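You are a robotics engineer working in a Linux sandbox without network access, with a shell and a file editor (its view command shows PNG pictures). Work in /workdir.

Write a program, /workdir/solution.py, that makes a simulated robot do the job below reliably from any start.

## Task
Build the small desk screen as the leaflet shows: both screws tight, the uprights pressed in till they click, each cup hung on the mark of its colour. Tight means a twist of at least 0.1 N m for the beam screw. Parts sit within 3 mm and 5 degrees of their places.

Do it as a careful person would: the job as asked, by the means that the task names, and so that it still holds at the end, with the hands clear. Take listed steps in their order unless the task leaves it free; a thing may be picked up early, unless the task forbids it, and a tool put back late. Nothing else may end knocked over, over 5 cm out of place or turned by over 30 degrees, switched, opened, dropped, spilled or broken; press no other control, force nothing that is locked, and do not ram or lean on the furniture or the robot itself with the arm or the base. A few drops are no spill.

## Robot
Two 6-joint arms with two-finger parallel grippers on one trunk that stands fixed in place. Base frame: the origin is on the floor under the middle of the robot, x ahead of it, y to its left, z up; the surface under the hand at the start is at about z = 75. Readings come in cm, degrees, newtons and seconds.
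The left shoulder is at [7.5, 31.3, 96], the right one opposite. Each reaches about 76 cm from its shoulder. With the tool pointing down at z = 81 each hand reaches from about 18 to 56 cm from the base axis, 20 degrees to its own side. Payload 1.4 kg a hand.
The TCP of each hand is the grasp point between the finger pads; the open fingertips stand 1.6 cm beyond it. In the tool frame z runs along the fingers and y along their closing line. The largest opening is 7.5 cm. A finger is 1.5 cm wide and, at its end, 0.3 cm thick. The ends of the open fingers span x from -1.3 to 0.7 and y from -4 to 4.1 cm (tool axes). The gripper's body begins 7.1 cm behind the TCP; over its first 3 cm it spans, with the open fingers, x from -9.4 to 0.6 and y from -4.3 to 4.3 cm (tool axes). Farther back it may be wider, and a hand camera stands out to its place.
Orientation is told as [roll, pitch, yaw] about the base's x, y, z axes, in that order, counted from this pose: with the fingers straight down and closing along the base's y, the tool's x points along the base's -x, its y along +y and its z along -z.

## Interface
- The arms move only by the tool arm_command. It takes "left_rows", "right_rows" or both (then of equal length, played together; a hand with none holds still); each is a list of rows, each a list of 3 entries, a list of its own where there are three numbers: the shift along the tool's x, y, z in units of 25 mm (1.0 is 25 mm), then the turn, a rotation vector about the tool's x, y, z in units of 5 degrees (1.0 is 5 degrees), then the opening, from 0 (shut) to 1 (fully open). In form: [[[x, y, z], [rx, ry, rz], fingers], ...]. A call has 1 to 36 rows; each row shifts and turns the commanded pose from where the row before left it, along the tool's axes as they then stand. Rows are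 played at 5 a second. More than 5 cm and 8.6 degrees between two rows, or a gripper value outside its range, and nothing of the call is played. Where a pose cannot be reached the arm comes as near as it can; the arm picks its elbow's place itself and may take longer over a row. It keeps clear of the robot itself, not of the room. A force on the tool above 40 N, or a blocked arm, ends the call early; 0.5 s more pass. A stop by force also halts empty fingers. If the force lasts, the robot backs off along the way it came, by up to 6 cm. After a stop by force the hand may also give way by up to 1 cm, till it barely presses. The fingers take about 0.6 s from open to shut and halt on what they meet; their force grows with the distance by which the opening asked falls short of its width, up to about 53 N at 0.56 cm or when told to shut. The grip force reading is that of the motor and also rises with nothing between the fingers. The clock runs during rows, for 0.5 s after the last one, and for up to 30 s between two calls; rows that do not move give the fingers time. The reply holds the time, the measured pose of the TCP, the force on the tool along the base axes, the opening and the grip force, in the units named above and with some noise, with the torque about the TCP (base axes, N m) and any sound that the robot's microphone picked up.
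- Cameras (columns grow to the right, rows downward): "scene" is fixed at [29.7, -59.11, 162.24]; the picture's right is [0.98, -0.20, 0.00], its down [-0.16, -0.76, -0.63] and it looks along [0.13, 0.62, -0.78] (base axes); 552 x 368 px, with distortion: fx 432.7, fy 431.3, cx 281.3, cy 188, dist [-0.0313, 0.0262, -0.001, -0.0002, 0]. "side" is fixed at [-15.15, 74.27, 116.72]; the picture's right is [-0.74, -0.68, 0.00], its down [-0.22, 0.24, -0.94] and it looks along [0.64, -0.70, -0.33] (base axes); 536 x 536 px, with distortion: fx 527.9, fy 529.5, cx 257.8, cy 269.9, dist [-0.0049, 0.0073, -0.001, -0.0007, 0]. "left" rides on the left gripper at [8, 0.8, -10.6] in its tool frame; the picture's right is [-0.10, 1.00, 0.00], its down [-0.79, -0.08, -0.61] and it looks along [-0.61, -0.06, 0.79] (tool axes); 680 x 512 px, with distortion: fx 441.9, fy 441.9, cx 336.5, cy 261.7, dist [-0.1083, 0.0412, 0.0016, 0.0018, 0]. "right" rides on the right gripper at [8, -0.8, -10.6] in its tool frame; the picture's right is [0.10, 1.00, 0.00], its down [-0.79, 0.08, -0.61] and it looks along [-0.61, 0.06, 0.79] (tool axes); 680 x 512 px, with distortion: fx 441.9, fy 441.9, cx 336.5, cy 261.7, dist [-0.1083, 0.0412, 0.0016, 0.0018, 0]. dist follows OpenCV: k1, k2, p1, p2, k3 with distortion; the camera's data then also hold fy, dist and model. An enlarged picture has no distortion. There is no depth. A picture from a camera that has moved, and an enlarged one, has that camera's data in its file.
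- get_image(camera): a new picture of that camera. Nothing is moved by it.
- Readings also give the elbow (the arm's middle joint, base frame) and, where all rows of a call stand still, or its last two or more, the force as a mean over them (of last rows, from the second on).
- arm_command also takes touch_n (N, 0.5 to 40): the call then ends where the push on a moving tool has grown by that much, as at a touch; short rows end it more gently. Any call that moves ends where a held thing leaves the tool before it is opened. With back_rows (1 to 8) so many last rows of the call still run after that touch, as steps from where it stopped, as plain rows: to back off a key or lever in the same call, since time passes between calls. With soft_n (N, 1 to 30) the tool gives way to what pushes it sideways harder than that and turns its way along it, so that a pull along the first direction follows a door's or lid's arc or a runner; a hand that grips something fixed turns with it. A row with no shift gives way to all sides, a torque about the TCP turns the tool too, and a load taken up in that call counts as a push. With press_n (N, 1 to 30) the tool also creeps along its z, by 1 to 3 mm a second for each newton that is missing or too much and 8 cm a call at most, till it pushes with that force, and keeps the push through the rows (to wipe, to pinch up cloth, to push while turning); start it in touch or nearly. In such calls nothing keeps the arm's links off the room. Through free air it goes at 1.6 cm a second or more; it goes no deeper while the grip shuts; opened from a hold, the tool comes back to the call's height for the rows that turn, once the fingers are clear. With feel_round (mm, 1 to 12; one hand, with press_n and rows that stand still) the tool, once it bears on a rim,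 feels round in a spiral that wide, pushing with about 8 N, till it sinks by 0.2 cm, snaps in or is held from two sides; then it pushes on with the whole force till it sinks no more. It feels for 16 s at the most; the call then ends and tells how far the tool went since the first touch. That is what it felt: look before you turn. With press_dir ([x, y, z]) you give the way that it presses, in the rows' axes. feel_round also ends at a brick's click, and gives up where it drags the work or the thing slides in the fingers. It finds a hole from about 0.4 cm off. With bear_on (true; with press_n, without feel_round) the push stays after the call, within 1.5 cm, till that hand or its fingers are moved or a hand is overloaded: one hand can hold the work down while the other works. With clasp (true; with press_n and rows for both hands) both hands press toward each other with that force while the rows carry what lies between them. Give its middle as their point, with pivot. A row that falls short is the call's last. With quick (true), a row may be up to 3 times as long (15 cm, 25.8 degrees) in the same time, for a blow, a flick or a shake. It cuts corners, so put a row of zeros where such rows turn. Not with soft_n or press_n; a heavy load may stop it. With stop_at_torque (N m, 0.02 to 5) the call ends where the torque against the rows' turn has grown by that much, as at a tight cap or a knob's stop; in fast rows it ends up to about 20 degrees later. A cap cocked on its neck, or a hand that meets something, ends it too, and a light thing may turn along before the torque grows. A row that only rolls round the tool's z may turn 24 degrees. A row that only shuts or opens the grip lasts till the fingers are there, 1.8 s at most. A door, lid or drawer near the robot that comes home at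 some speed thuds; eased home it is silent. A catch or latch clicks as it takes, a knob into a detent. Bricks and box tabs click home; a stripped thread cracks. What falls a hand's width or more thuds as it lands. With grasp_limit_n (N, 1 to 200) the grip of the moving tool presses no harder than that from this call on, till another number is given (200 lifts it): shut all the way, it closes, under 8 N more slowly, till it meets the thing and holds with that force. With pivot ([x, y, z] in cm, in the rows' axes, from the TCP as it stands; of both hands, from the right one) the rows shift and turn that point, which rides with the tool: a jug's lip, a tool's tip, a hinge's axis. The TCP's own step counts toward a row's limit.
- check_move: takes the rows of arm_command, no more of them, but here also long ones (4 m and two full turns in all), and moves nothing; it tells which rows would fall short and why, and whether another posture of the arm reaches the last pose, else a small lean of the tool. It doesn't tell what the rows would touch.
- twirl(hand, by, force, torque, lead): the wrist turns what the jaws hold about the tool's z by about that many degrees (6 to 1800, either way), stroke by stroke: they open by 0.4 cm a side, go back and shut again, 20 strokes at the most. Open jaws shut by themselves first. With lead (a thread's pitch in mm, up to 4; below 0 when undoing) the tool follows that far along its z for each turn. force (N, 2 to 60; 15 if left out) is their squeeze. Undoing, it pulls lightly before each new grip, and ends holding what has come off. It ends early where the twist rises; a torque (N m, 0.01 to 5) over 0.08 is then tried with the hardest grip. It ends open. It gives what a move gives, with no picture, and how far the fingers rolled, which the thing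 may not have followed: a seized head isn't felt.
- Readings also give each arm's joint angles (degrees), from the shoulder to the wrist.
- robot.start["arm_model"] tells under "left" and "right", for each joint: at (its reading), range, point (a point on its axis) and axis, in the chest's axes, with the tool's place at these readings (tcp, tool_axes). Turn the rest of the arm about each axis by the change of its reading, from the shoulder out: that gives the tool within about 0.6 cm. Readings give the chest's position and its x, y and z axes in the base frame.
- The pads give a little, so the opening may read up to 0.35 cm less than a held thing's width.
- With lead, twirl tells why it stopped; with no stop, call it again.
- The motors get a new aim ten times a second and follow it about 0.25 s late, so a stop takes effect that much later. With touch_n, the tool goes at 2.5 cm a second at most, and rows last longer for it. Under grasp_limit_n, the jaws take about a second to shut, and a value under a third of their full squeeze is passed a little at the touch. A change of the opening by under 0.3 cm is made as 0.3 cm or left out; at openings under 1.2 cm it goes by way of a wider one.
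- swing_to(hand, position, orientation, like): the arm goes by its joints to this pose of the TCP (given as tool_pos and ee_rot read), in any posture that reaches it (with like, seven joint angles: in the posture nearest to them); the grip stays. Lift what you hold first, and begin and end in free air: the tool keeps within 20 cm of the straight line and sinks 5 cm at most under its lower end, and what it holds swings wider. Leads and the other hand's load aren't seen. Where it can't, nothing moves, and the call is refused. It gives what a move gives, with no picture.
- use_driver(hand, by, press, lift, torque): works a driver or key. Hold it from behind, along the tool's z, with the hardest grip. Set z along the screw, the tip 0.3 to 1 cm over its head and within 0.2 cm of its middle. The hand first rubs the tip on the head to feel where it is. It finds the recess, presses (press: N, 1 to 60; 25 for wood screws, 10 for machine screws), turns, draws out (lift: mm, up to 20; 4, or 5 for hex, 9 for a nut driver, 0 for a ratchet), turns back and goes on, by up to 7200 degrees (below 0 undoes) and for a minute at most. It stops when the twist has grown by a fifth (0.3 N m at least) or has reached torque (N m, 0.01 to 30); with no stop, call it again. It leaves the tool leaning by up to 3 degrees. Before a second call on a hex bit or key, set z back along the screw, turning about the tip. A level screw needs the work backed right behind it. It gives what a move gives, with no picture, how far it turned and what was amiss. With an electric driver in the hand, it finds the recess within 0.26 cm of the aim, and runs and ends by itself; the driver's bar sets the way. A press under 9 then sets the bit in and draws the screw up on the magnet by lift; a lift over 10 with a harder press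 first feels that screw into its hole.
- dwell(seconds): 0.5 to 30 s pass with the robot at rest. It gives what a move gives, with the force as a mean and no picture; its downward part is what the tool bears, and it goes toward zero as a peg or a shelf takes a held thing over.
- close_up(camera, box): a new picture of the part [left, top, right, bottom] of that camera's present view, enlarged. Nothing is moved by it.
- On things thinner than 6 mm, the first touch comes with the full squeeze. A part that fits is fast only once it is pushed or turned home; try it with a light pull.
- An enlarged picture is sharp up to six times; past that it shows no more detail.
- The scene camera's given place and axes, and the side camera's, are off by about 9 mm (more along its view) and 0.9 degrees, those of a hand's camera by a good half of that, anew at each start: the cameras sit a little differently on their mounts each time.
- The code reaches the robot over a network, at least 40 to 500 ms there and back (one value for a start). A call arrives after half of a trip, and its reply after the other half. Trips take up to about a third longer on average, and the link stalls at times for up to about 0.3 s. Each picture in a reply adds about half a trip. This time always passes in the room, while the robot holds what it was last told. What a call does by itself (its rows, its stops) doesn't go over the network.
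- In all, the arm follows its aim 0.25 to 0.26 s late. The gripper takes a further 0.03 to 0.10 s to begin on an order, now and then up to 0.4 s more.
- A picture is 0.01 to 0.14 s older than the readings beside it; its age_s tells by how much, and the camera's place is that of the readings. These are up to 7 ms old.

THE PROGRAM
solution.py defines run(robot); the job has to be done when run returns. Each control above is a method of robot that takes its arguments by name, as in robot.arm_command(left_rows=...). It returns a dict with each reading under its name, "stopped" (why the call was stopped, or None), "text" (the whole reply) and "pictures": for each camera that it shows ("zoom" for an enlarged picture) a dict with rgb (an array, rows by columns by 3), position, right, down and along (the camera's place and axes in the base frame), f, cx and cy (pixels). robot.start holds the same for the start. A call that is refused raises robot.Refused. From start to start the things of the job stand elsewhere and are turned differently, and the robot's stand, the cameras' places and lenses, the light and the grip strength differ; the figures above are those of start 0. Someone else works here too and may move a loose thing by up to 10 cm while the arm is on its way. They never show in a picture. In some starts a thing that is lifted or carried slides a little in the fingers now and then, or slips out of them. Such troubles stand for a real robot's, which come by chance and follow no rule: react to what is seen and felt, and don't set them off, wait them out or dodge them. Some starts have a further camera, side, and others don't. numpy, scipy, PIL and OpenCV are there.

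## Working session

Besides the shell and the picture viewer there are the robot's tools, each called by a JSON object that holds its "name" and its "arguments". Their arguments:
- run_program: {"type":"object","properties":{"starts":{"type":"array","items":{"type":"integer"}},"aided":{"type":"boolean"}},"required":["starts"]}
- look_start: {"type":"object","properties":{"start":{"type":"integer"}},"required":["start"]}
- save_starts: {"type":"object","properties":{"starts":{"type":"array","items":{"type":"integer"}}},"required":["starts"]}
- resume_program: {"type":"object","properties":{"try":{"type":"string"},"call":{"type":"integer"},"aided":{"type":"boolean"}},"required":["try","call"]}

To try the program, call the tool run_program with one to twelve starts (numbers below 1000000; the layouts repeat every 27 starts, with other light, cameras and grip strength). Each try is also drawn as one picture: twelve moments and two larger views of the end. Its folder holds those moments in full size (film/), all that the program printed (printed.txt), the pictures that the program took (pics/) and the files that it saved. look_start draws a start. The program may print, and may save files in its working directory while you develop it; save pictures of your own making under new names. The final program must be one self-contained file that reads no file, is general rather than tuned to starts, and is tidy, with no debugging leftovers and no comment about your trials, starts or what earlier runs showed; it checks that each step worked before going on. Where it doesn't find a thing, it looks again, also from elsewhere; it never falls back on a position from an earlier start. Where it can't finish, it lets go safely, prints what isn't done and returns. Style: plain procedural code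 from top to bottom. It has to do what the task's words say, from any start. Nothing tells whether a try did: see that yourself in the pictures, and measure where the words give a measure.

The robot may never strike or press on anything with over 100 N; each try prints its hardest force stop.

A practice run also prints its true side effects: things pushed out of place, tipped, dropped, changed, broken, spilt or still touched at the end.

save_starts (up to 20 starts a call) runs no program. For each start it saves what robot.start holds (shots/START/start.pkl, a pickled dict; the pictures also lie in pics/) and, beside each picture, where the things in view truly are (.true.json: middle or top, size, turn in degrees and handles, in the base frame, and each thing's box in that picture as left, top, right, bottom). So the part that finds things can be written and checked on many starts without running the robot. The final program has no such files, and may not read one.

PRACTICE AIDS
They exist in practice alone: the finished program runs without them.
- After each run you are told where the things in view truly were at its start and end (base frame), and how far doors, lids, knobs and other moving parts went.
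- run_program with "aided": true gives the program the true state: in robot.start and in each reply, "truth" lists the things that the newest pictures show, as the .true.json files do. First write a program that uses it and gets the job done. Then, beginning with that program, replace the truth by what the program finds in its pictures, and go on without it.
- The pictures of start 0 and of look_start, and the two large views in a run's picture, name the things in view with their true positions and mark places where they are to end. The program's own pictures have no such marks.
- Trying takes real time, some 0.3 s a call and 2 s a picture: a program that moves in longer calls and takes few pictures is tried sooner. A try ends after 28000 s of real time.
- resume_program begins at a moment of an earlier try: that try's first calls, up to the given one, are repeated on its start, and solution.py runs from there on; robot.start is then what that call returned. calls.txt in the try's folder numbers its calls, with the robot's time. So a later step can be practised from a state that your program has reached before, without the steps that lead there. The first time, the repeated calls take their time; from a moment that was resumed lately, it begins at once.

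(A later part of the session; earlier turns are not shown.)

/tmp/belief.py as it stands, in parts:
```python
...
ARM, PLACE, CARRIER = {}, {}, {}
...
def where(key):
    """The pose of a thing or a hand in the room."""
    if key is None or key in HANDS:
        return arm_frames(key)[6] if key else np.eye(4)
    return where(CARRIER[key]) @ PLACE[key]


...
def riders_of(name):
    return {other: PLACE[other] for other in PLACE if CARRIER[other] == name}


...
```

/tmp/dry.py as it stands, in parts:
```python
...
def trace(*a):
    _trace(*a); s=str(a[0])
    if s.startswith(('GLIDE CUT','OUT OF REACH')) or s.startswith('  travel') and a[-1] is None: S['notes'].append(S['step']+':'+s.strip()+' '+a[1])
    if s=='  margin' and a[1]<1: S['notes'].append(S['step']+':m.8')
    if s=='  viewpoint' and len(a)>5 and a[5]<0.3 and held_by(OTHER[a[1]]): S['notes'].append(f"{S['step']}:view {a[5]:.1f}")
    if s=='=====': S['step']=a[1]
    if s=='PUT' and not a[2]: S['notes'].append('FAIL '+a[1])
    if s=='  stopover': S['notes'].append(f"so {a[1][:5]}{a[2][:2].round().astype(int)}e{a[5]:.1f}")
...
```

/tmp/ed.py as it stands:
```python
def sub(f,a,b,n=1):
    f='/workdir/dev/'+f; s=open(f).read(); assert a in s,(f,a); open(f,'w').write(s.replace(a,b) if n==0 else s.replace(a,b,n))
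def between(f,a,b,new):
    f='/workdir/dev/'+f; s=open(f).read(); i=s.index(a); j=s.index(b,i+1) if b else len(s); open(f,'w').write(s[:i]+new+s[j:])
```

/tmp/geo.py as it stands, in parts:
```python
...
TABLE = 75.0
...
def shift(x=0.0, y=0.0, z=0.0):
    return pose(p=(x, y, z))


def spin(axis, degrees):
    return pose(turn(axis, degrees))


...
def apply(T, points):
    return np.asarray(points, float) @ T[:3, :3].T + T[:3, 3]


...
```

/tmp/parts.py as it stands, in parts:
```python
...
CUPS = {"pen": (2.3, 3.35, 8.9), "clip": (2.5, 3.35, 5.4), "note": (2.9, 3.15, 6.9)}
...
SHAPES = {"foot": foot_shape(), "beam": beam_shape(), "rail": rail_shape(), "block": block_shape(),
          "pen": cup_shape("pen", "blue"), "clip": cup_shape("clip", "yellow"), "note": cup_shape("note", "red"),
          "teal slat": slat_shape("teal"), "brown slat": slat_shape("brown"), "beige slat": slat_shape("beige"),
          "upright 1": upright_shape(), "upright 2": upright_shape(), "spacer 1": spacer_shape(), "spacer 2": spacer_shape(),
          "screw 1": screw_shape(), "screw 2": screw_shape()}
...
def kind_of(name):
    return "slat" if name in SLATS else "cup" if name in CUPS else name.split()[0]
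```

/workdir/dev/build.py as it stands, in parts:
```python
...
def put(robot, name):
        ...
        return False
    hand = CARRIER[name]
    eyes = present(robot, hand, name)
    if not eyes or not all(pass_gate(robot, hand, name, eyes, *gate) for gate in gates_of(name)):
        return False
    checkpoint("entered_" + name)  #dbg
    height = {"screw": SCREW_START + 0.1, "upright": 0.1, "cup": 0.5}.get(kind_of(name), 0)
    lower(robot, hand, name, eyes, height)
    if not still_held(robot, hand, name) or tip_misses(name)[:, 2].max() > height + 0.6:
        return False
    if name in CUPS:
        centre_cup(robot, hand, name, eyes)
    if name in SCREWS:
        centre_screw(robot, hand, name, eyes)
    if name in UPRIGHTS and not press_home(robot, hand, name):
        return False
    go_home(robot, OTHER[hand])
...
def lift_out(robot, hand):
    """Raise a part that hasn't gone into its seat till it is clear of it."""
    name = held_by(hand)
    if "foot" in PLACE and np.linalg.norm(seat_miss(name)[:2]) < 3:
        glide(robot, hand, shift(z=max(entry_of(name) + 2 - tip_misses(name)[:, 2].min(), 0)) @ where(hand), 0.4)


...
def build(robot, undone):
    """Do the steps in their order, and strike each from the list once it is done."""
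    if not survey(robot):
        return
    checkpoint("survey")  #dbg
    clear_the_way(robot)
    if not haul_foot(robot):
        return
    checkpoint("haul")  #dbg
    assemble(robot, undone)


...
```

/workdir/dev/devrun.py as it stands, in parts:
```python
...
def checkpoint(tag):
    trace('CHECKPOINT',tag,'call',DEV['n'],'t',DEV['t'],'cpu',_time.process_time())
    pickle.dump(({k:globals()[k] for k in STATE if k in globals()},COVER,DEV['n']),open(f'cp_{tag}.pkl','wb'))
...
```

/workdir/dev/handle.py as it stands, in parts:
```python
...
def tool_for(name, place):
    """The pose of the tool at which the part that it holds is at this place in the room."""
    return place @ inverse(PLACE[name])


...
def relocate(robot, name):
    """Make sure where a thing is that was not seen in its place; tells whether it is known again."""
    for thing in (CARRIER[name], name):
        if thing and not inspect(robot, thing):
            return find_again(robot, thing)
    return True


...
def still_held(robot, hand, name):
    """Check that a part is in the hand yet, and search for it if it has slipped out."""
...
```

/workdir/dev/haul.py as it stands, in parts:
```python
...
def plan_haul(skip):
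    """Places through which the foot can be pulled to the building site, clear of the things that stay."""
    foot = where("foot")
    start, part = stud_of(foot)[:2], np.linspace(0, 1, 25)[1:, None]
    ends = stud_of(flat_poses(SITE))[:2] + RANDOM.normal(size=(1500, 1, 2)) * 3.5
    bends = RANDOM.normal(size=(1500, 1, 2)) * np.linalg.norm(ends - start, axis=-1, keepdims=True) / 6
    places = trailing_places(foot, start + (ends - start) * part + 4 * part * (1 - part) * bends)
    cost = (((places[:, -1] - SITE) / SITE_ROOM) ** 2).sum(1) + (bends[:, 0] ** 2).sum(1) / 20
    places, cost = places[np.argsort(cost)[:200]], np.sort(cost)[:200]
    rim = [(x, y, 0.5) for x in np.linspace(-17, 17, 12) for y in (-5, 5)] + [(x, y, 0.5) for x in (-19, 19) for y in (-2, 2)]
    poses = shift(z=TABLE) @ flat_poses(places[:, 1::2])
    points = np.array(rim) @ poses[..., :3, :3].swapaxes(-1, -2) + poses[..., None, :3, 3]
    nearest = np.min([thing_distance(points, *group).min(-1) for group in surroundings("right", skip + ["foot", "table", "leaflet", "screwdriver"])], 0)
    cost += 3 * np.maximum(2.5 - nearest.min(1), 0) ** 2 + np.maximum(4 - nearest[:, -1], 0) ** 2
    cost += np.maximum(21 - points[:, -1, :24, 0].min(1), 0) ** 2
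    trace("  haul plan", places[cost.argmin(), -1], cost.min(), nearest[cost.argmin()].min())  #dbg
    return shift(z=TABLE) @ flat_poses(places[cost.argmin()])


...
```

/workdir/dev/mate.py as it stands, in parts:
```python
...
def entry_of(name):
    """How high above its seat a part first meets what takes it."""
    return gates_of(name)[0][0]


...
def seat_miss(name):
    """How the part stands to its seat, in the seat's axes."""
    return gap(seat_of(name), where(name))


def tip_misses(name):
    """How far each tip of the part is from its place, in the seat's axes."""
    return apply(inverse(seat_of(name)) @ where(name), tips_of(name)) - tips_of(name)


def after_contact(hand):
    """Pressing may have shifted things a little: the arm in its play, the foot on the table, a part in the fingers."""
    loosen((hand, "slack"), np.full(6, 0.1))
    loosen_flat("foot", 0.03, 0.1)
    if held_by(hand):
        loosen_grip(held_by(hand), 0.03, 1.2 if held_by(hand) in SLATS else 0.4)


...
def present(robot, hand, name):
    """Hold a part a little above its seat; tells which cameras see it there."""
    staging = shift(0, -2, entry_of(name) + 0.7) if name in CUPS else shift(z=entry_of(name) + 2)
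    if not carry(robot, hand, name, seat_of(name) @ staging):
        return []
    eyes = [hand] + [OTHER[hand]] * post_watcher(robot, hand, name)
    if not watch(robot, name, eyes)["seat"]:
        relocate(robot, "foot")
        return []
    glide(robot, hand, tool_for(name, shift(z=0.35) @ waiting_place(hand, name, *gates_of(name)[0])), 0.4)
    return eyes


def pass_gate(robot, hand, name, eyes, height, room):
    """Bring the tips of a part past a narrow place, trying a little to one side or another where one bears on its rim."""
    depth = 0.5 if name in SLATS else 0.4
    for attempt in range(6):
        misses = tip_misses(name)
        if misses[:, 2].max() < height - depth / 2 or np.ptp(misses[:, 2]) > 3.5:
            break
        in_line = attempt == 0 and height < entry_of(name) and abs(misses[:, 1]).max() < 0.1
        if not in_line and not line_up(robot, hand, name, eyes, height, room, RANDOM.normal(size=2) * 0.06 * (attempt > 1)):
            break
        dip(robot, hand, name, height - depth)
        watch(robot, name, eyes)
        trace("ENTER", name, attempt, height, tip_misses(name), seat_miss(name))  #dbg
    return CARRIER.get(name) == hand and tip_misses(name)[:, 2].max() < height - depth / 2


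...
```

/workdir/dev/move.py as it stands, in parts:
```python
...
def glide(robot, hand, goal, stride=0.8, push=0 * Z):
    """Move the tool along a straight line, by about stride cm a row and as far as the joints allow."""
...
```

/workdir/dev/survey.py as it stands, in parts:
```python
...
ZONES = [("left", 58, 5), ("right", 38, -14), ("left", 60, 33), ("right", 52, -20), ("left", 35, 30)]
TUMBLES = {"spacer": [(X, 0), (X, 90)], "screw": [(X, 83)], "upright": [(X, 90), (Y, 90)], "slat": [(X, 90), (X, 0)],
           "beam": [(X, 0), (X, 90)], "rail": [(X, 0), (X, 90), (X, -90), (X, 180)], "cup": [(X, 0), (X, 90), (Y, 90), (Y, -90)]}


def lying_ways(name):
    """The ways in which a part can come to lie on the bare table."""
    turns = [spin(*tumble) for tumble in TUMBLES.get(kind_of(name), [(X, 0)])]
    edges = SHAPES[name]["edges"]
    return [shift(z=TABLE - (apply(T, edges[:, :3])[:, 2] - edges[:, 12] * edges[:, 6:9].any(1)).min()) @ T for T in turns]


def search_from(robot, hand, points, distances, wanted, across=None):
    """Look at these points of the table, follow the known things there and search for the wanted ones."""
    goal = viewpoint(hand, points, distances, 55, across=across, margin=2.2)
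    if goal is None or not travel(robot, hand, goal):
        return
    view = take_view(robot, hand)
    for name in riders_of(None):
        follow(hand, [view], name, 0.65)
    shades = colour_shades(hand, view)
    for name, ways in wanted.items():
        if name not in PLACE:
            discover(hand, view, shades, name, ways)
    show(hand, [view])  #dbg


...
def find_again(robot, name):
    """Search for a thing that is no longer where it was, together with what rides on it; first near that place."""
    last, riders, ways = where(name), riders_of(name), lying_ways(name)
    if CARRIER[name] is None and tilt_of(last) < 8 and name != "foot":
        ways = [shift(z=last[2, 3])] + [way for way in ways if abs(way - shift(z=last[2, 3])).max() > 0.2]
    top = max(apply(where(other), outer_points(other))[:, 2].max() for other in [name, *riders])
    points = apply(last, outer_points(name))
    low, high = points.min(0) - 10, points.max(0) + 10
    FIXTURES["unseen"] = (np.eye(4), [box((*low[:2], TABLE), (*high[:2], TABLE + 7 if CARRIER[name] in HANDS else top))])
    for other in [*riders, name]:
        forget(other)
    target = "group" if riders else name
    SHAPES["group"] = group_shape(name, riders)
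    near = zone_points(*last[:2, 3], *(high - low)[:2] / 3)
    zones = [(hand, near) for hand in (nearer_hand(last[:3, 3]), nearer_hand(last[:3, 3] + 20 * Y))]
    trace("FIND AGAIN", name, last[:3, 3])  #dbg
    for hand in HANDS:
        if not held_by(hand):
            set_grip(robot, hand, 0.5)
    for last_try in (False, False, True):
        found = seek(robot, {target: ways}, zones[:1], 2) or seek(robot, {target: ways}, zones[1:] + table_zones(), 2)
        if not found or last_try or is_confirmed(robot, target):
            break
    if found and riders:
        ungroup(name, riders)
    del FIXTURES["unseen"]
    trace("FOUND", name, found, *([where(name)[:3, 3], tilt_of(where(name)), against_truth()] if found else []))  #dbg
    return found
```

```bash
cd /workdir/runs; python3 - <<'E'
import glob,re
for f in sorted(glob.glob('03[5-7]_start*/trace.txt')+glob.glob('040_start*/trace.txt')):
    held=None; out=[]; first=False
    for l in open(f,errors='ignore'):
        if l.startswith('  in hand'):
            m=re.match(r'  in hand (.*?) \[(.*?)\]',l); held=m[1]; first=True
            v=list(map(float,m[2].split()))
            if max(map(abs,v[:3]))>0.45: out.append(f'lift {held} {v[:3]}')
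        elif l.startswith(('PUT','  is there','DROPPED')): 
            if l.startswith('DROPPED'): out.append('DROP '+l.split()[1])
            held=None
        elif held and re.match(r'   follow \w+ '+held,l) and first:
            m=re.match(r'   follow (\w+) .*? (\d+) (\S+) (\S+) \[(.*?)\]',l); v=list(map(float,m[5].split()))
            if 'REJECT' not in l:
                first=False
                if max(map(abs,v[:3]))>0.3 or max(map(abs,v[3:]))>2.5: out.append(f'{held} {v}')
    print(f.split('/')[0],'; '.join(out)[:330])
E
```

```text
035_start1 lift brown slat [0.11, -0.03, -0.71]; lift brown slat [-0.08, 0.03, -1.26]
035_start2 brown slat [-0.4, 0.01, -1.05, -1.25, 6.21, 0.68]
035_start3 beam [0.07, 0.0, -0.31, -0.11, 0.5, 0.16]
035_start4 
035_start5 lift brown slat [-0.13, 0.42, -0.93]; lift brown slat [0.12, -0.04, -0.68]; beige slat [0.32, -0.03, -0.9, 0.16, -5.11, 0.42]
035_start6 
036_start1 spacer 1 [0.06, 0.1, -0.33, 1.82, -1.27, -0.27]; lift brown slat [0.28, 0.01, -0.55]; lift beige slat [0.13, -0.03, -0.5]; beige slat [-0.0, 0.01, -0.48, 0.3, 0.49, 0.11]; pen [-0.06, 0.07, -0.57, 0.5, 1.09, 0.39]; clip [-0.3, 0.0, -0.8, 0.01, 5.44, -0.0]
036_start10 
036_start11 
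036_start12 
036_start2 brown slat [0.03, 0.09, 0.12, -2.85, -1.02, 0.18]
036_start3 DROP beam; brown slat [0.08, 0.13, 0.25, -2.51, -1.61, 0.44]; teal slat [0.08, -0.01, 0.42, 0.25, -1.96, -0.66]
036_start4 
036_start5 lift beige slat [0.21, -0.01, -0.58]; lift teal slat [-0.1, 0.03, -0.61]; teal slat [0.21, -0.03, -0.46, 0.48, -1.66, 0.49]
036_start6 lift beige slat [-0.03, 0.02, -0.64]; beige slat [-0.09, -0.01, -0.34, -0.18, 1.48, 0.23]; teal slat [-0.11, -0.04, -0.73, -0.14, 1.8, 0.51]
036_start7 DROP beam; DROP pen; DROP beam; lift pen [-0.08, 0.59, 0.56]; lift spacer 2 [-0.11, 0.2, -1.13]; DROP beam; lift brown slat [-0.01, 0.06, 0.65]
036_start8 lift brown slat [0.12, -0.04, -0.59]; brown slat [0.23, -0.02, -0.43, 0.55, -2.22, 0.59]; lift beige slat [0.07, 0.0, -0.66]; lift teal slat [-0.08, -0.01, -0.59]; teal slat [0.22, -0.02, -0.4, 0.47, -2.03, 0.53]
036_start9 DROP rail
037_start11 pen [-0.04, 0.09, -0.38, 0.82, 0.29, 0.06]
037_start13 DROP beam
037_start14 brown slat [-0.04, 0.02, -0.35, -0.37, 1.13, 0.04]; teal slat [-0.03, 0.02, -0.53, -0.51, 2.1, 0.24]
037_start15 teal slat [0.01, 0.05, -0.34, -1.32, -0.33, -0.05]
037_start16 beam [0.04, -0.0, -0.48, -0.11, -0.97, -0.15]; brown slat [0.0, 0.15, 0.54, 0.12, -1.19, 0.09]; beige slat [-0.01, 0.02, -0.55, -2.06, 0.76, 0.11]; teal slat [0.01, 0.04, -0.49, -0.54, -0.46, 0.14]; note [-0.27, -0.01, -0.63, -0.07, 3.59, 0.12]
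037_start17 DROP spacer; lift spacer 1 [0.14, 0.33, 0.77]; brown slat [0.21, -0.02, -0.64, 0.47, -0.64, 0.27]; beige slat [-0.49, -0.55, 0.02, 1.29, 0.01, 0.04]; beige slat [-0.03, -0.0, -0.49, 0.2, 1.29, -0.14]; lift teal slat [0.43, -0.02, -0.47]; teal slat [-0.04, 0.0, -0.48, 0.01, 1.2, -0.06]
037_start18 DROP rail; brown slat [-0.02, 0.01, -0.32, -0.33, 1.0, 0.1]; note [0.53, -0.02, -0.44, -0.16, -3.19, 0.12]
037_start19 teal slat [-0.04, -0.01, -0.36, 0.1, 0.55, 0.2]
037_start29 beige slat [0.01, 0.11, 0.57, -2.02, -1.26, 0.19]
037_start32 DROP rail; brown slat [0.0, 0.09, 0.53, -1.7, -1.13, 0.05]; teal slat [-0.05, 0.01, -0.46, -1.21, 2.24, 0.24]; clip [0.05, 0.0, -0.35, 0.03, 0.41, -0.17]
037_start4 DROP rail; brown slat [-0.02, 0.0, -0.45, 0.01, 1.22, -0.06]; beige slat [-0.02, 0.0, -0.61, 0.05, 1.22, -0.04]; teal slat [-0.0, -0.05, -0.34, 1.45, -0.01, 0.09]; teal slat [0.08, 0.04, -0.74, -0.53, -2.3, -0.36]; pen [-0.27, -0.0, -0.73, 0.03, 2.54, 0.29]
037_start7 lift spacer 1 [-0.75, 0.17, 1.09]; brown slat [-0.02, -0.01, -0.45, 0.22, 0.79, 0.04]; beige slat [0.01, 0.02, -0.41, -0.3, -0.67, 0.04]; lift beige slat [0.36, 0.05, -0.52]; teal slat [0.01, 0.05, -0.42, -1.3, -0.45, -0.04]; lift teal slat [0.56, 0.02, -0.58]; DROP pen
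040_start13 beam [-0.06, 0.0, -0.46, -0.03, -0.19, 0.28]; brown slat [-0.02, 0.01, -0.62, -0.11, 0.97, -0.11]; beige slat [-0.0, 0.01, -0.35, -0.08, 0.44, -0.09]; teal slat [-0.01, 0.01, -0.38, -0.02, 0.71, -0.04]
040_start19 beige slat [-0.06, -0.02, -0.42, 0.32, 1.1, 0.1]; teal slat [-0.11, -0.01, -0.41, 0.1, 1.75, 0.25]
040_start27 
040_start28 lift beam [0.18, -0.07, -1.05]; brown slat [-0.01, 0.0, -0.49, 0.07, 0.78, -0.18]; beige slat [-0.03, 0.0, -0.54, 0.12, 1.57, -0.04]
040_start30 brown slat [-0.12, 0.0, -0.49, -0.25, 1.61, 0.31]; beige slat [-0.12, -0.03, -0.65, 0.34, 2.46, 0.42]; teal slat [-0.13, -0.04, -0.68, 0.43, 2.52, 0.32]; pen [0.01, -0.41, -0.59, -2.18, -0.24, 0.43]
040_start33 teal slat [0.01, 0.01, -0.49, -0.21, 0.04, -0.11]; teal slat [-0.0, 0.02, -0.48, -0.52, 0.29, 0.04]; lift clip [-0.01, -0.28, -0.64]
040_start35 beige slat [-0.01, -0.11, 0.43, 2.11, 1.06, 0.27]; beige slat [-0.05, -0.0, -0.39, 0.09, 0.94, -0.12]; teal slat [-0.01, -0.0, -0.32, 0.14, 0.88, -0.02]
040_start36 upright 1 [0.06, -0.02, -0.47, -0.13, -0.13, 0.38]; upright 2 [0.04, 0.03, -0.31, 0.3, 0.27, 0.11]; beige slat [-0.01, 0.01, -0.38, -0.29, 0.51, -0.06]
040_start37 brown slat [-0.01, -0.04, -0.51, 0.61, 0.79, -0.02]; teal slat [-0.01, -0.14, -0.42, -0.84, 0.13, 0.03]
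040_start38 
040_start39 
040_start7 brown slat [-0.01, -0.01, -0.41, 0.27, 0.68, 0.03]; lift brown slat [-0.54, 0.05, -0.44]; beige slat [0.01, 0.01, -0.49, -0.22, -0.72, 0.07]; beige slat [0.01, 0.07, -0.37, -2.9, -0.58, 0.39]; teal slat [0.01, 0.02, -0.53, -0.31, -0.58, 0.1]; teal slat [-0.0, -0.15, -0.35, -1.34, -0.5, -0.23]; DROP pen
```

```bash
cd /workdir/runs; for d in 040_start28 040_start36 040_start37; do echo "== $d"; grep -a "haul plan\|  haul \|SLIPPED . *block\|SLIPPED [a-z]* block" $d/trace.txt | cut -c1-130; done; python3 - <<'E'
import glob,re
for f in sorted(glob.glob('/workdir/runs/040_start*/trace.txt')):
    print(f.split('/')[3],[float(l.split()[-1]) for l in open(f,errors='ignore') if 'haul plan' in l])
E
```

```text
== 040_start28
  haul plan [40.00 -1.82 -161.64] 11.08 0.83
  haul plan [40.36 -1.69 -162.79] 10.57 0.90
  haul [61.21 6.12] -92.11 force 10.50 slip [0.14 0.04 -0.14 2.51 -2.93 3.78] 1.19
  haul [60.26 5.83] -94.97 force 11.75 slip [0.17 0.05 -0.18 1.62 -2.53 2.79] 1.19
  haul [59.26 5.32] -97.70 force 12.72 slip [0.19 0.04 -0.17 1.30 -2.51 2.39] 1.17
  haul [58.31 5.03] -100.23 force 13.55 slip [0.19 0.03 -0.17 0.85 -2.26 1.87] 1.17
  haul [57.23 4.47] -102.68 force 13.99 slip [0.21 0.03 -0.17 0.54 -1.78 1.43] 1.19
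  haul [56.25 4.23] -104.98 force 14.37 slip [0.23 0.03 -0.16 0.48 -2.01 1.38] 1.17
  haul plan [40.81 0.69 -145.55] 5.66 1.40
  haul [55.56 4.86] -106.67 force 11.23 slip [0.18 0.04 0.10 2.80 -2.98 7.97] 1.19
  haul [54.23 5.81] -112.37 force 11.40 slip [0.38 0.03 0.13 2.05 -0.55 4.70] 1.21
  haul [52.75 6.95] -118.23 force 10.64 slip [0.63 0.04 0.16 1.70 -0.70 3.88] 1.19
  haul [51.90 7.47] -121.79 force 10.98 slip [0.71 0.04 0.18 1.17 -1.84 4.23] 1.19
  haul [51.28 7.73] -123.54 force 11.36 slip [0.74 0.03 0.18 0.78 -2.44 3.67] 1.17
  haul [50.92 7.81] -124.82 force 11.01 slip [0.74 -0.01 0.14 0.24 -0.63 1.64] 1.17
  haul plan [39.06 1.78 -143.91] 21.23 0.12
  haul [50.00 8.08] -127.64 force 10.65 slip [-0.20 -0.01 0.06 0.69 3.22 6.26] 1.17
  haul [48.85 8.28] -130.51 force 12.23 slip [-0.36 -0.00 0.04 1.53 3.20 5.08] 1.19
  haul [47.34 8.21] -133.22 force 13.26 slip [-0.54 -0.01 0.04 1.80 2.24 3.94] 1.21
  haul [46.70 8.07] -134.19 force 14.01 slip [-0.60 -0.01 0.05 1.72 1.84 2.11] 1.19
  haul [46.61 8.09] -134.35 force 14.54 slip [-0.60 -0.01 0.04 1.54 1.48 1.66] 1.19
  haul plan [40.05 0.75 -137.46] 27.93 -0.50
  haul [46.73 6.87] -134.45 force 11.57 slip [-0.01 0.03 0.10 3.83 -0.32 -5.53] 1.28
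  haul [45.37 4.82] -132.69 force 12.59 slip [-0.05 0.03 0.13 2.17 0.02 -3.19] 1.21
  haul [43.80 2.85] -131.68 force 13.61 slip [-0.06 0.05 0.46 2.43 0.54 -1.29] 1.23
  haul [41.32 1.57] -131.57 force 13.66 slip [-0.27 0.03 0.62 0.99 0.27 1.78] 1.21
  haul [39.65 1.23] -132.63 force 13.09 slip [-0.46 0.02 0.66 0.03 1.28 1.27] 1.17
  haul plan [39.39 1.32 -135.87] 2.00 2.67
  SLIPPED left block 0.17 2.49 0.85 [-1.31 -1.46 0.01 -0.08 0.05 -8.58]
== 040_start36
  haul plan [40.74 -0.79 -159.85] 2.84 2.04
  haul plan [40.52 -1.09 -158.28] 2.83 1.94
  haul [60.33 8.25] -92.63 force 11.28 slip [0.21 -0.03 -0.26 3.39 -4.41 4.06] 1.17
  haul [59.10 7.79] -96.31 force 12.72 slip [0.28 -0.03 -0.27 2.88 -3.56 3.70] 1.17
  haul [58.44 7.03] -98.96 force 14.27 slip [0.32 -0.03 -0.30 2.29 -3.53 3.20] 1.17
  haul [57.03 6.92] -101.29 force 15.09 slip [0.39 -0.02 -0.35 2.43 -2.91 3.14] 1.17
  haul [56.36 6.18] -103.14 force 16.20 slip [0.41 -0.04 -0.34 1.83 -2.87 2.42] 1.17
  haul [55.03 6.00] -105.05 force 16.79 slip [0.47 -0.03 -0.35 2.21 -2.72 2.74] 1.17
  haul [54.99 5.61] -105.25 force 17.39 slip [0.43 -0.02 -0.33 0.79 -1.62 1.16] 1.17
  haul [55.10 5.45] -105.58 force 17.94 slip [0.44 -0.02 -0.34 0.71 -1.47 1.03] 1.17
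  haul [55.08 5.54] -105.65 force 18.47 slip [0.44 -0.02 -0.35 0.72 -1.46 1.04] 1.17
  haul [55.07 5.54] -105.59 force 19.02 slip [0.44 -0.02 -0.34 0.73 -1.46 1.03] 1.17
  haul plan [39.12 0.91 -144.34] 6.65 1.18
  haul [54.97 6.28] -105.03 force 11.21 slip [0.02 -0.02 -0.09 2.10 3.29 5.60] 1.22
  haul [53.37 6.36] -109.02 force 11.97 slip [-0.05 -0.06 -0.10 0.46 3.29 4.26] 1.20
  haul [51.76 6.81] -113.33 force 13.14 slip [-0.16 -0.07 -0.11 0.26 3.72 5.90] 1.20
  haul [50.05 7.39] -118.47 force 13.81 slip [-0.25 -0.06 -0.10 0.73 3.14 4.36] 1.20
  haul [48.48 7.89] -123.56 force 13.76 slip [-0.32 -0.06 -0.10 0.66 2.52 2.60] 1.17
  haul plan [39.15 0.68 -137.55] 26.39 -0.43
  haul [47.57 7.33] -125.72 force 11.26 slip [-0.15 0.02 0.06 3.14 2.40 2.60] 1.24
  haul [45.89 6.50] -127.29 force 12.80 slip [-0.30 0.02 0.12 2.70 2.15 1.97] 1.22
  haul [43.74 5.43] -129.10 force 13.60 slip [-0.44 0.01 0.18 2.18 0.97 1.47] 1.20
  haul [41.70 4.34] -130.34 force 14.25 slip [-0.59 0.00 0.27 2.00 0.46 0.81] 1.20
  haul [39.56 2.93] -131.22 force 14.44 slip [-0.69 0.00 0.37 1.81 -0.42 0.39] 1.20
  haul [38.62 1.56] -131.33 force 14.20 slip [-0.64 0.01 0.45 1.02 -0.60 -2.66] 1.17
  haul plan [37.36 2.06 -140.38] 1.00 2.94
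  haul [38.16 2.18] -131.67 force 12.02 slip [0.16 -0.02 0.12 -1.35 -4.79 9.13] 1.22
  haul [37.56 2.41] -133.23 force 13.44 slip [0.21 -0.04 0.12 -0.62 -3.90 5.35] 1.20
  haul [37.52 2.43] -133.16 force 14.83 slip [0.21 -0.04 0.12 -0.35 -3.81 4.68] 1.17
  haul [37.53 2.45] -133.20 force 16.15 slip [0.21 -0.04 0.12 -0.36 -3.79 4.60] 1.17
  haul [37.46 2.52] -133.13 force 17.34 slip [0.21 -0.04 0.12 -0.37 -3.78 4.57] 1.17
  haul [37.46 2.53] -133.14 force 18.48 slip [0.21 -0.05 0.11 -0.40 -3.77 4.34] 1.17
  haul [37.44 2.52] -133.28 force 19.54 slip [0.21 -0.05 0.11 -0.40 -3.64 4.08] 1.17
  haul [36.95 2.70] -134.69 force 19.23 slip [0.26 -0.06 0.13 -0.19 -1.69 1.47] 1.20
  haul plan [36.83 2.04 -136.57] 2.22 2.86
  SLIPPED left block 0.24 0.97 0.88 [-0.98 -1.65 -0.01 -0.08 -0.04 -9.92]
== 040_start37
  haul plan [39.16 0.89 -153.17] 0.38 3.58
  haul plan [40.37 0.21 -147.57] 0.38 3.63
  haul [60.87 11.64] -91.96 force 10.64 slip [0.05 -0.10 0.09 5.52 -2.77 5.77] 1.17
  haul [59.84 11.65] -94.53 force 11.95 slip [0.07 -0.12 0.08 4.30 -2.54 4.79] 1.17
  haul [58.82 11.55] -97.75 force 12.79 slip [0.12 -0.11 0.03 3.43 -2.54 3.89] 1.18
  haul [56.99 11.29] -103.02 force 13.39 slip [0.22 -0.10 -0.03 3.66 -2.21 4.20] 1.18
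  haul [55.96 11.04] -105.55 force 13.64 slip [0.24 -0.11 -0.06 1.98 -1.90 2.45] 1.17
  haul plan [39.55 0.35 -146.66] 1.83 1.80
  haul [55.61 10.82] -105.72 force 11.95 slip [0.05 -0.04 0.09 2.06 -5.37 5.52] 1.17
  haul [54.13 10.08] -107.48 force 13.81 slip [0.20 0.03 -0.03 2.12 -3.75 5.72] 1.18
  haul [52.97 9.62] -108.83 force 15.30 slip [0.28 0.05 -0.08 1.83 -2.98 4.56] 1.18
  haul [51.91 9.08] -110.22 force 16.23 slip [0.36 -0.01 0.02 1.63 -3.29 4.15] 1.18
  haul [50.86 8.59] -111.47 force 16.92 slip [0.40 -0.01 0.01 1.52 -2.39 3.49] 1.18
  haul [48.73 7.81] -113.46 force 17.05 slip [0.60 0.01 0.01 1.81 -1.71 4.27] 1.18
  haul [47.93 7.30] -114.14 force 17.24 slip [0.65 -0.01 0.01 0.78 -1.49 2.81] 1.18
  haul plan [38.83 0.64 -142.92] 0.73 2.34
  haul [47.42 6.50] -115.90 force 11.40 slip [0.04 0.05 0.15 3.31 -0.58 -0.19] 1.25
  haul [46.24 5.15] -118.62 force 13.34 slip [0.13 0.04 0.22 2.54 -0.95 -0.18] 1.23
  haul [44.73 3.75] -120.99 force 14.09 slip [0.21 0.04 0.32 1.80 -0.68 0.03] 1.21
  haul [44.01 3.14] -121.72 force 14.33 slip [0.24 0.03 0.36 1.05 -0.45 -0.20] 1.20
  haul plan [38.97 1.66 -141.49] 0.18 4.05
  haul [43.71 3.33] -121.64 force 13.37 slip [0.09 -0.08 0.12 -2.78 -6.31 9.25] 1.23
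  haul [42.04 2.92] -124.34 force 14.77 slip [0.27 -0.08 0.14 -1.11 -4.29 5.02] 1.20
  haul [40.05 2.68] -127.31 force 15.71 slip [0.64 -0.03 0.27 -0.76 -3.00 5.19] 1.18
  haul [38.32 2.96] -131.73 force 15.29 slip [0.78 -0.06 0.32 -0.51 -1.76 2.77] 1.17
  haul plan [37.86 3.15 -135.24] 1.43 4.18
  SLIPPED left block 0.30 0.92 0.89 [-0.07 -0.55 -0.06 -0.15 -0.02 -3.50]
040_start13 [5.43, 5.62, 4.5, 4.1, 1.89]
040_start19 [2.25, 2.08, 2.86, 2.87, 1.84, 0.28, 0.31]
040_start27 [3.96, 3.71, 2.83, 2.42, 1.68]
040_start28 [0.83, 0.9, 1.4, 0.12, -0.5, 2.67]
040_start30 [2.37, 2.26, 2.76, 2.4, 4.35, 3.29]
040_start33 [3.78, 3.85, 4.67, 4.58, 4.24]
040_start35 [3.11, 3.24, 2.82, 3.54, 2.51]
040_start36 [2.04, 1.94, 1.18, -0.43, 2.94, 2.86]
040_start37 [3.58, 3.63, 1.8, 2.34, 4.05, 4.18]
040_start38 [2.2, 2.08, 2.99, 3.23, 1.15]
040_start39 [2.06, 2.27, 2.65, 2.46, 2.49, 2.1]
040_start7 [2.43, 2.44, 2.38, 2.6, 3.18]
```

```bash
cd /workdir/dev; ls /tmp/top*_haul.png /tmp/top*_surv.png | head -40 | tr '\n' ' '; python3 - <<'E'
import cv2,numpy as np,os
ims=[cv2.imread(f'/tmp/top{s}_{t}.png') for s in (1,9) for t in ('surv','haul') if os.path.exists(f'/tmp/top{s}_{t}.png')]
if ims: cv2.imwrite('/tmp/g.png',np.hstack(ims))
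print(len(ims))
E
```

```text
/tmp/top11_haul.png /tmp/top11_surv.png /tmp/top13_haul.png /tmp/top13_surv.png /tmp/top14_haul.png /tmp/top14_surv.png /tmp/top15_haul.png /tmp/top15_surv.png /tmp/top16_haul.png /tmp/top16_surv.png /tmp/top19_haul.png /tmp/top19_surv.png /tmp/top1_haul.png /tmp/top1_surv.png /tmp/top2_haul.png /tmp/top2_surv.png /tmp/top3_haul.png /tmp/top3_surv.png /tmp/top4_haul.png /tmp/top4_surv.png /tmp/top5_haul.png /tmp/top5_surv.png /tmp/top6_haul.png /tmp/top6_surv.png /tmp/top7_haul.png /tmp/top7_surv.png /tmp/top8_haul.png /tmp/top8_surv.png /tmp/top9_haul.png /tmp/top9_surv.png 4
```

View /tmp/g.png

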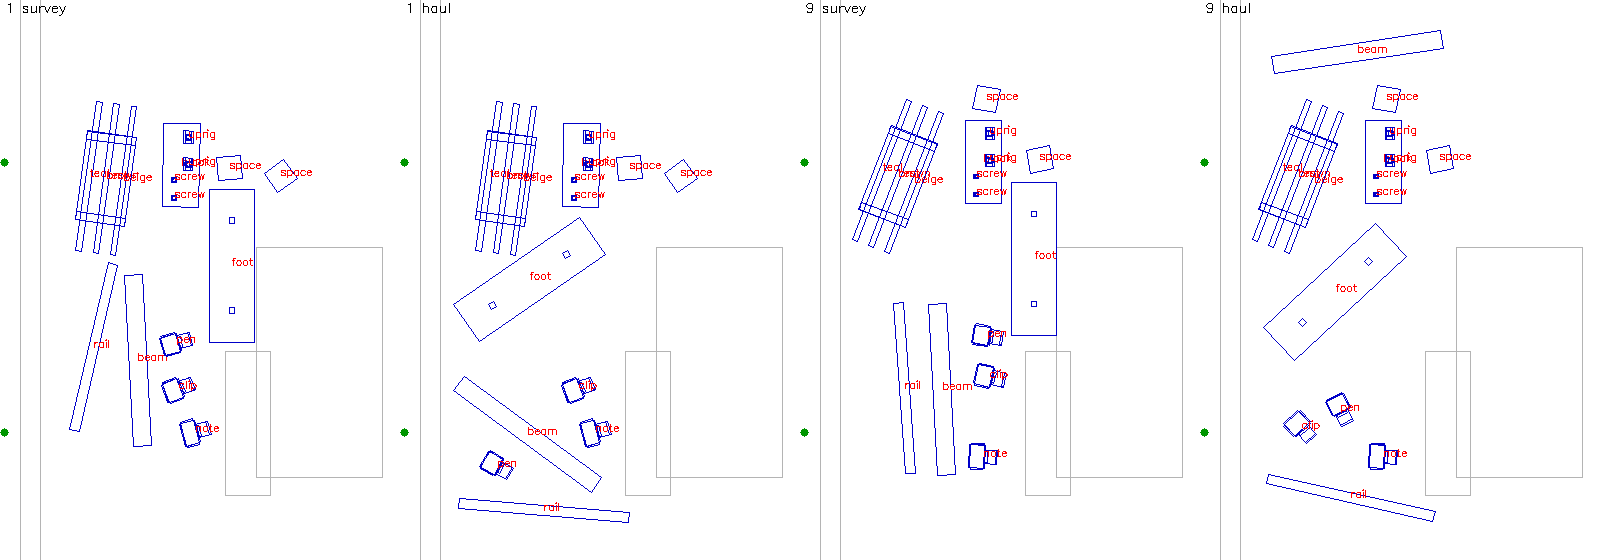

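```bash
cd /workdir/dev; cp -r /workdir/dev /workdir/dev_bak040 2>/dev/null; PYTHONPATH=. python3 - <<'E'
import ed
# cups: staging, gates
ed.sub('mate.py','''    staging = shift(0, -2, entry_of(name) + 0.7) if name in CUPS else shift(z=entry_of(name) + 2)
''','''    staging = shift(0, -2, entry_of(name) + 1.4) if name in CUPS else shift(z=entry_of(name) + 2)
''')
ed.sub('mate.py','''        return []
    glide(robot, hand, tool_for(name, shift(z=0.35) @ waiting_place''','''        return []
    sunk = entry_of(name) + 0.6 - tip_misses(name)[:, 2].min()
    if sunk > 0:
        glide(robot, hand, shift(z=sunk + 0.4) @ where(hand), 0.4)
    glide(robot, hand, tool_for(name, shift(z=0.35) @ waiting_place''')
ed.sub('mate.py','''    return CARRIER.get(name) == hand and tip_misses(name)[:, 2].max() < height - depth / 2
''','''    return CARRIER.get(name) == hand and is_down_to(name, height - depth / 2)
''')
ed.sub('mate.py','''def after_contact(hand):''','''def is_down_to(name, height):
    """Whether each tip of the part is over its place, and less than this high above it."""
    return (abs(tip_misses(name)[:, :2]) < 1.1).all() and tip_misses(name)[:, 2].max() < height


def after_contact(hand):''')
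ed.sub('build.py','''    if not still_held(robot, hand, name) or tip_misses(name)[:, 2].max() > height + 0.6:''','''    if not still_held(robot, hand, name) or not is_down_to(name, height + 0.6):''')
ed.sub('build.py','''np.linalg.norm(seat_miss(name)[:2]) < 3:''','''np.linalg.norm(seat_miss(name)[:2]) < 5:''')
ed.sub('build.py','''    checkpoint("haul")  #dbg
''','''    relocate(robot, "block")
    checkpoint("haul")  #dbg
''')
ed.sub('haul.py','''    cost += 3 * np.maximum(2.5 - nearest.min(1), 0) ** 2 + np.maximum(4 - nearest[:, -1], 0) ** 2
''','''    cost += 3 * np.maximum(2.5 - nearest.min(1), 0) ** 2 + 10 * np.maximum(1.2 - nearest.min(1), 0) + np.maximum(4 - nearest[:, -1], 0) ** 2
''')
# lying ways
ed.between('survey.py','TUMBLES = {','def search_from','''TUMBLES = {"spacer": [(X, 0), (X, 90)], "screw": [(X, 83)], "upright": [(X, 90), (Y, 90)], "slat": [(X, 90), (X, 0)],
           "beam": [(X, 0), (X, 90)], "rail": [(X, 0), (X, 90), (X, -90), (X, 180)], "cup": [(X, 0), (X, 90), (Y, 90), (Y, -90)]}
ON_THE_HOOK = {"pen": [(X, -72)], "clip": [(X, -56), (X, 174)], "note": [(X, -65), (X, 174)]}


def lying_ways(name, fallen=False):
    """The ways in which a part can be laid on the bare table, or can have fallen there."""
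    turns = [spin(*tumble) for tumble in TUMBLES.get(kind_of(name), [(X, 0)]) + ON_THE_HOOK.get(name, []) * fallen]
    edges = SHAPES[name]["edges"]
    return [shift(z=TABLE - (apply(T, edges[:, :3])[:, 2] - edges[:, 12] * edges[:, 6:9].any(1)).min()) @ T for T in turns]


''')
ed.sub('survey.py','last, riders, ways = where(name), riders_of(name), lying_ways(name)','last, riders, ways = where(name), riders_of(name), lying_ways(name, True)')
E
cat ed.py; grep -n "def \|^[A-Z_]* *=" see.py shapes.py; sed -n 1,93p shapes.py
```

```text
def sub(f,a,b,n=1):
    f='/workdir/dev/'+f; s=open(f).read(); assert a in s,(f,a); open(f,'w').write(s.replace(a,b) if n==0 else s.replace(a,b,n))
def between(f,a,b,new):
    f='/workdir/dev/'+f; s=open(f).read(); i=s.index(a); j=s.index(b,i+1) if b else len(s); open(f,'w').write(s[:i]+new+s[j:])
see.py:4:DIRECTIONS = 12
see.py:5:SWELLING = 0.02
see.py:8:def make_view(picture):
see.py:27:def project(view, points):
see.py:38:def hidden(points, solids):
see.py:54:def in_picture(view, points, border=4):
see.py:59:def visible_edges(view, outline, T, solids, spacing=4.0, border=4):
see.py:87:def edge_pixels(view, edges, T):
see.py:99:def edge_misses(view, at, normal):
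see.py:106:def telling_weights(weight, rows, cover):
see.py:113:def search_pose(views, outline, T, cover, solids, rng):
see.py:144:def find_edges(view, at, normal, reach):
see.py:161:def measure_edges(view, edges, T, reach):
see.py:175:def refine_pose(views, outline, T, prior, cover, solids):
shapes.py:6:STEP = 0.1
shapes.py:9:def edge_rows(points, tangent, first, second, radius, weight):
shapes.py:17:def line(a, b, first=Z, second=Z, radius=0.0, weight=1.0):
shapes.py:25:def ring(centre, size, face=Z, hole=False, radius=0.0, weight=1.0, arc=(0, 360)):
shapes.py:32:def rod(x, y, size, low, high, weight=1.0):
shapes.py:38:def block_edges(low, high, radius=0.0, base=1.0):
shapes.py:51:def rounded_rim(x, y, corner, z, face=Z, radius=0.0, weight=1.0, hole=False):
shapes.py:64:def box(low, high, cuts=()):
shapes.py:69:def drum(x, y, size, low, high):
shapes.py:74:def hull(points, swell):
shapes.py:79:def solid_distance(points, low, high, cuts):
shapes.py:85:def patch(colour, low, high, weight=1.0):
shapes.py:91:def shape(solids, edges, patches=(), period=360):
from geo import *
# ---------------------------------------------------------------- outlines of things
# An outline is a table of edge points: core point, tangent, the normals of the two faces that
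# meet there, the rounding radius, a weight and the point's number along its edge.

STEP = 0.1


def edge_rows(points, tangent, first, second, radius, weight):
    rows = np.zeros((len(points), 15))
    rows[:, 3:6], rows[:, 6:9], rows[:, 9:12] = tangent, first, second
    rows[:, 0:3] = points - radius * (rows[:, 6:9] + rows[:, 9:12])
    rows[:, 12], rows[:, 13], rows[:, 14] = radius, weight, np.arange(len(points)) - len(points) // 2
    return rows


def line(a, b, first=Z, second=Z, radius=0.0, weight=1.0):
    a, b = np.array(a, float), np.array(b, float)
    length = np.linalg.norm(b - a)
    half = max(0, int((length / 2 - radius - 0.06) / STEP))
    along = length / 2 + STEP * np.arange(-half, half + 1)
    return edge_rows(a + along[:, None] * unit(b - a), unit(b - a), first, second, radius, weight)


def ring(centre, size, face=Z, hole=False, radius=0.0, weight=1.0, arc=(0, 360)):
    count = max(4, int(max(48 / 360, np.radians(size) / STEP) * (arc[1] - arc[0])))
    angle = np.radians(arc[0] + (np.arange(count) + 0.5) / count * (arc[1] - arc[0]))
    out = np.c_[np.cos(angle), np.sin(angle), 0 * angle]
    return edge_rows(centre + size * out, np.cross(Z, out), face, -out if hole else out, radius, weight)


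def rod(x, y, size, low, high, weight=1.0):
    rows = line((x, y, low), (x, y, high), 0 * Z, 0 * Z, 0.0, weight)
    rows[:, 12] = size
    return np.vstack([rows, rows * np.r_[np.ones(12), -1, 1, 1]])


def block_edges(low, high, radius=0.0, base=1.0):
    ends, rows = np.array([low, high], float), []
    for axis in range(3):
        u, v = (axis + 1) % 3, (axis + 2) % 3
        for i, j in ((0, 0), (0, 1), (1, 0), (1, 1)):
            a, b = ends.copy()
            a[u] = b[u] = ends[i, u]
            a[v] = b[v] = ends[j, v]
            weight = base if axis != 2 and a[2] == low[2] else 1.0
            rows.append(line(a, b, np.eye(3)[u] * (2 * i - 1), np.eye(3)[v] * (2 * j - 1), radius, weight))
    return np.vstack(rows)


def rounded_rim(x, y, corner, z, face=Z, radius=0.0, weight=1.0, hole=False):
    """The rim of a rectangle with round corners that spans the ranges x and y at height z."""
    rows, out = [], -1 if hole else 1
    for i, sign in enumerate((-1, 1)):
        rows.append(line((x[0] + corner, y[i], z), (x[1] - corner, y[i], z), face, out * sign * Y, radius, weight))
        rows.append(line((x[i], y[0] + corner, z), (x[i], y[1] - corner, z), face, out * sign * X, radius, weight))
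    if corner > 0.3:
        for k, (i, j) in enumerate(((1, 1), (0, 1), (0, 0), (1, 0))):
            centre = np.array([x[i] + corner * (1 - 2 * i), y[j] + corner * (1 - 2 * j), z])
            rows.append(ring(centre, corner, face, hole, radius, weight, (90 * k, 90 * k + 90)))
    return np.vstack(rows)


def box(low, high, cuts=()):
    """A convex solid: a box, from which planes may cut something off."""
    return np.array(low, float), np.array(high, float), np.reshape(cuts, (-1, 4))


def drum(x, y, size, low, high):
    out = np.array([turn(Z, 22.5 * k)[0] for k in range(16)])
    return box((x - size, y - size, low), (x + size, y + size, high), np.c_[out, -out @ (x, y, 0) - 0.98 * size])


def hull(points, swell):
    cuts = np.unique(ConvexHull(points).equations.round(4), axis=0) - [0, 0, 0, swell]
    return box(points.min(0) - swell, points.max(0) + swell, cuts)


def solid_distance(points, low, high, cuts):
    beyond = np.maximum(low - points, points - high)
    distance = np.linalg.norm(np.maximum(beyond, 0), axis=-1) + np.minimum(beyond.max(-1), 0)
    return np.maximum(distance, (points @ cuts[:, :3].T + cuts[:, 3]).max(-1)) if len(cuts) else distance


def patch(colour, low, high, weight=1.0):
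    """Points spread through a box that should all show one colour."""
    spread = (np.arange(1, 17)[:, None] * [0.618034, 0.414214, 0.732051]) % 1
    return colour, np.array(low) + spread * (np.array(high) - low), weight


def shape(solids, edges, patches=(), period=360):
    """A thing's solids, outline and colours; it looks the same after a turn by period (0: any turn)."""
    return {"solids": solids, "edges": np.vstack(edges), "patches": patches, "period": period}
```

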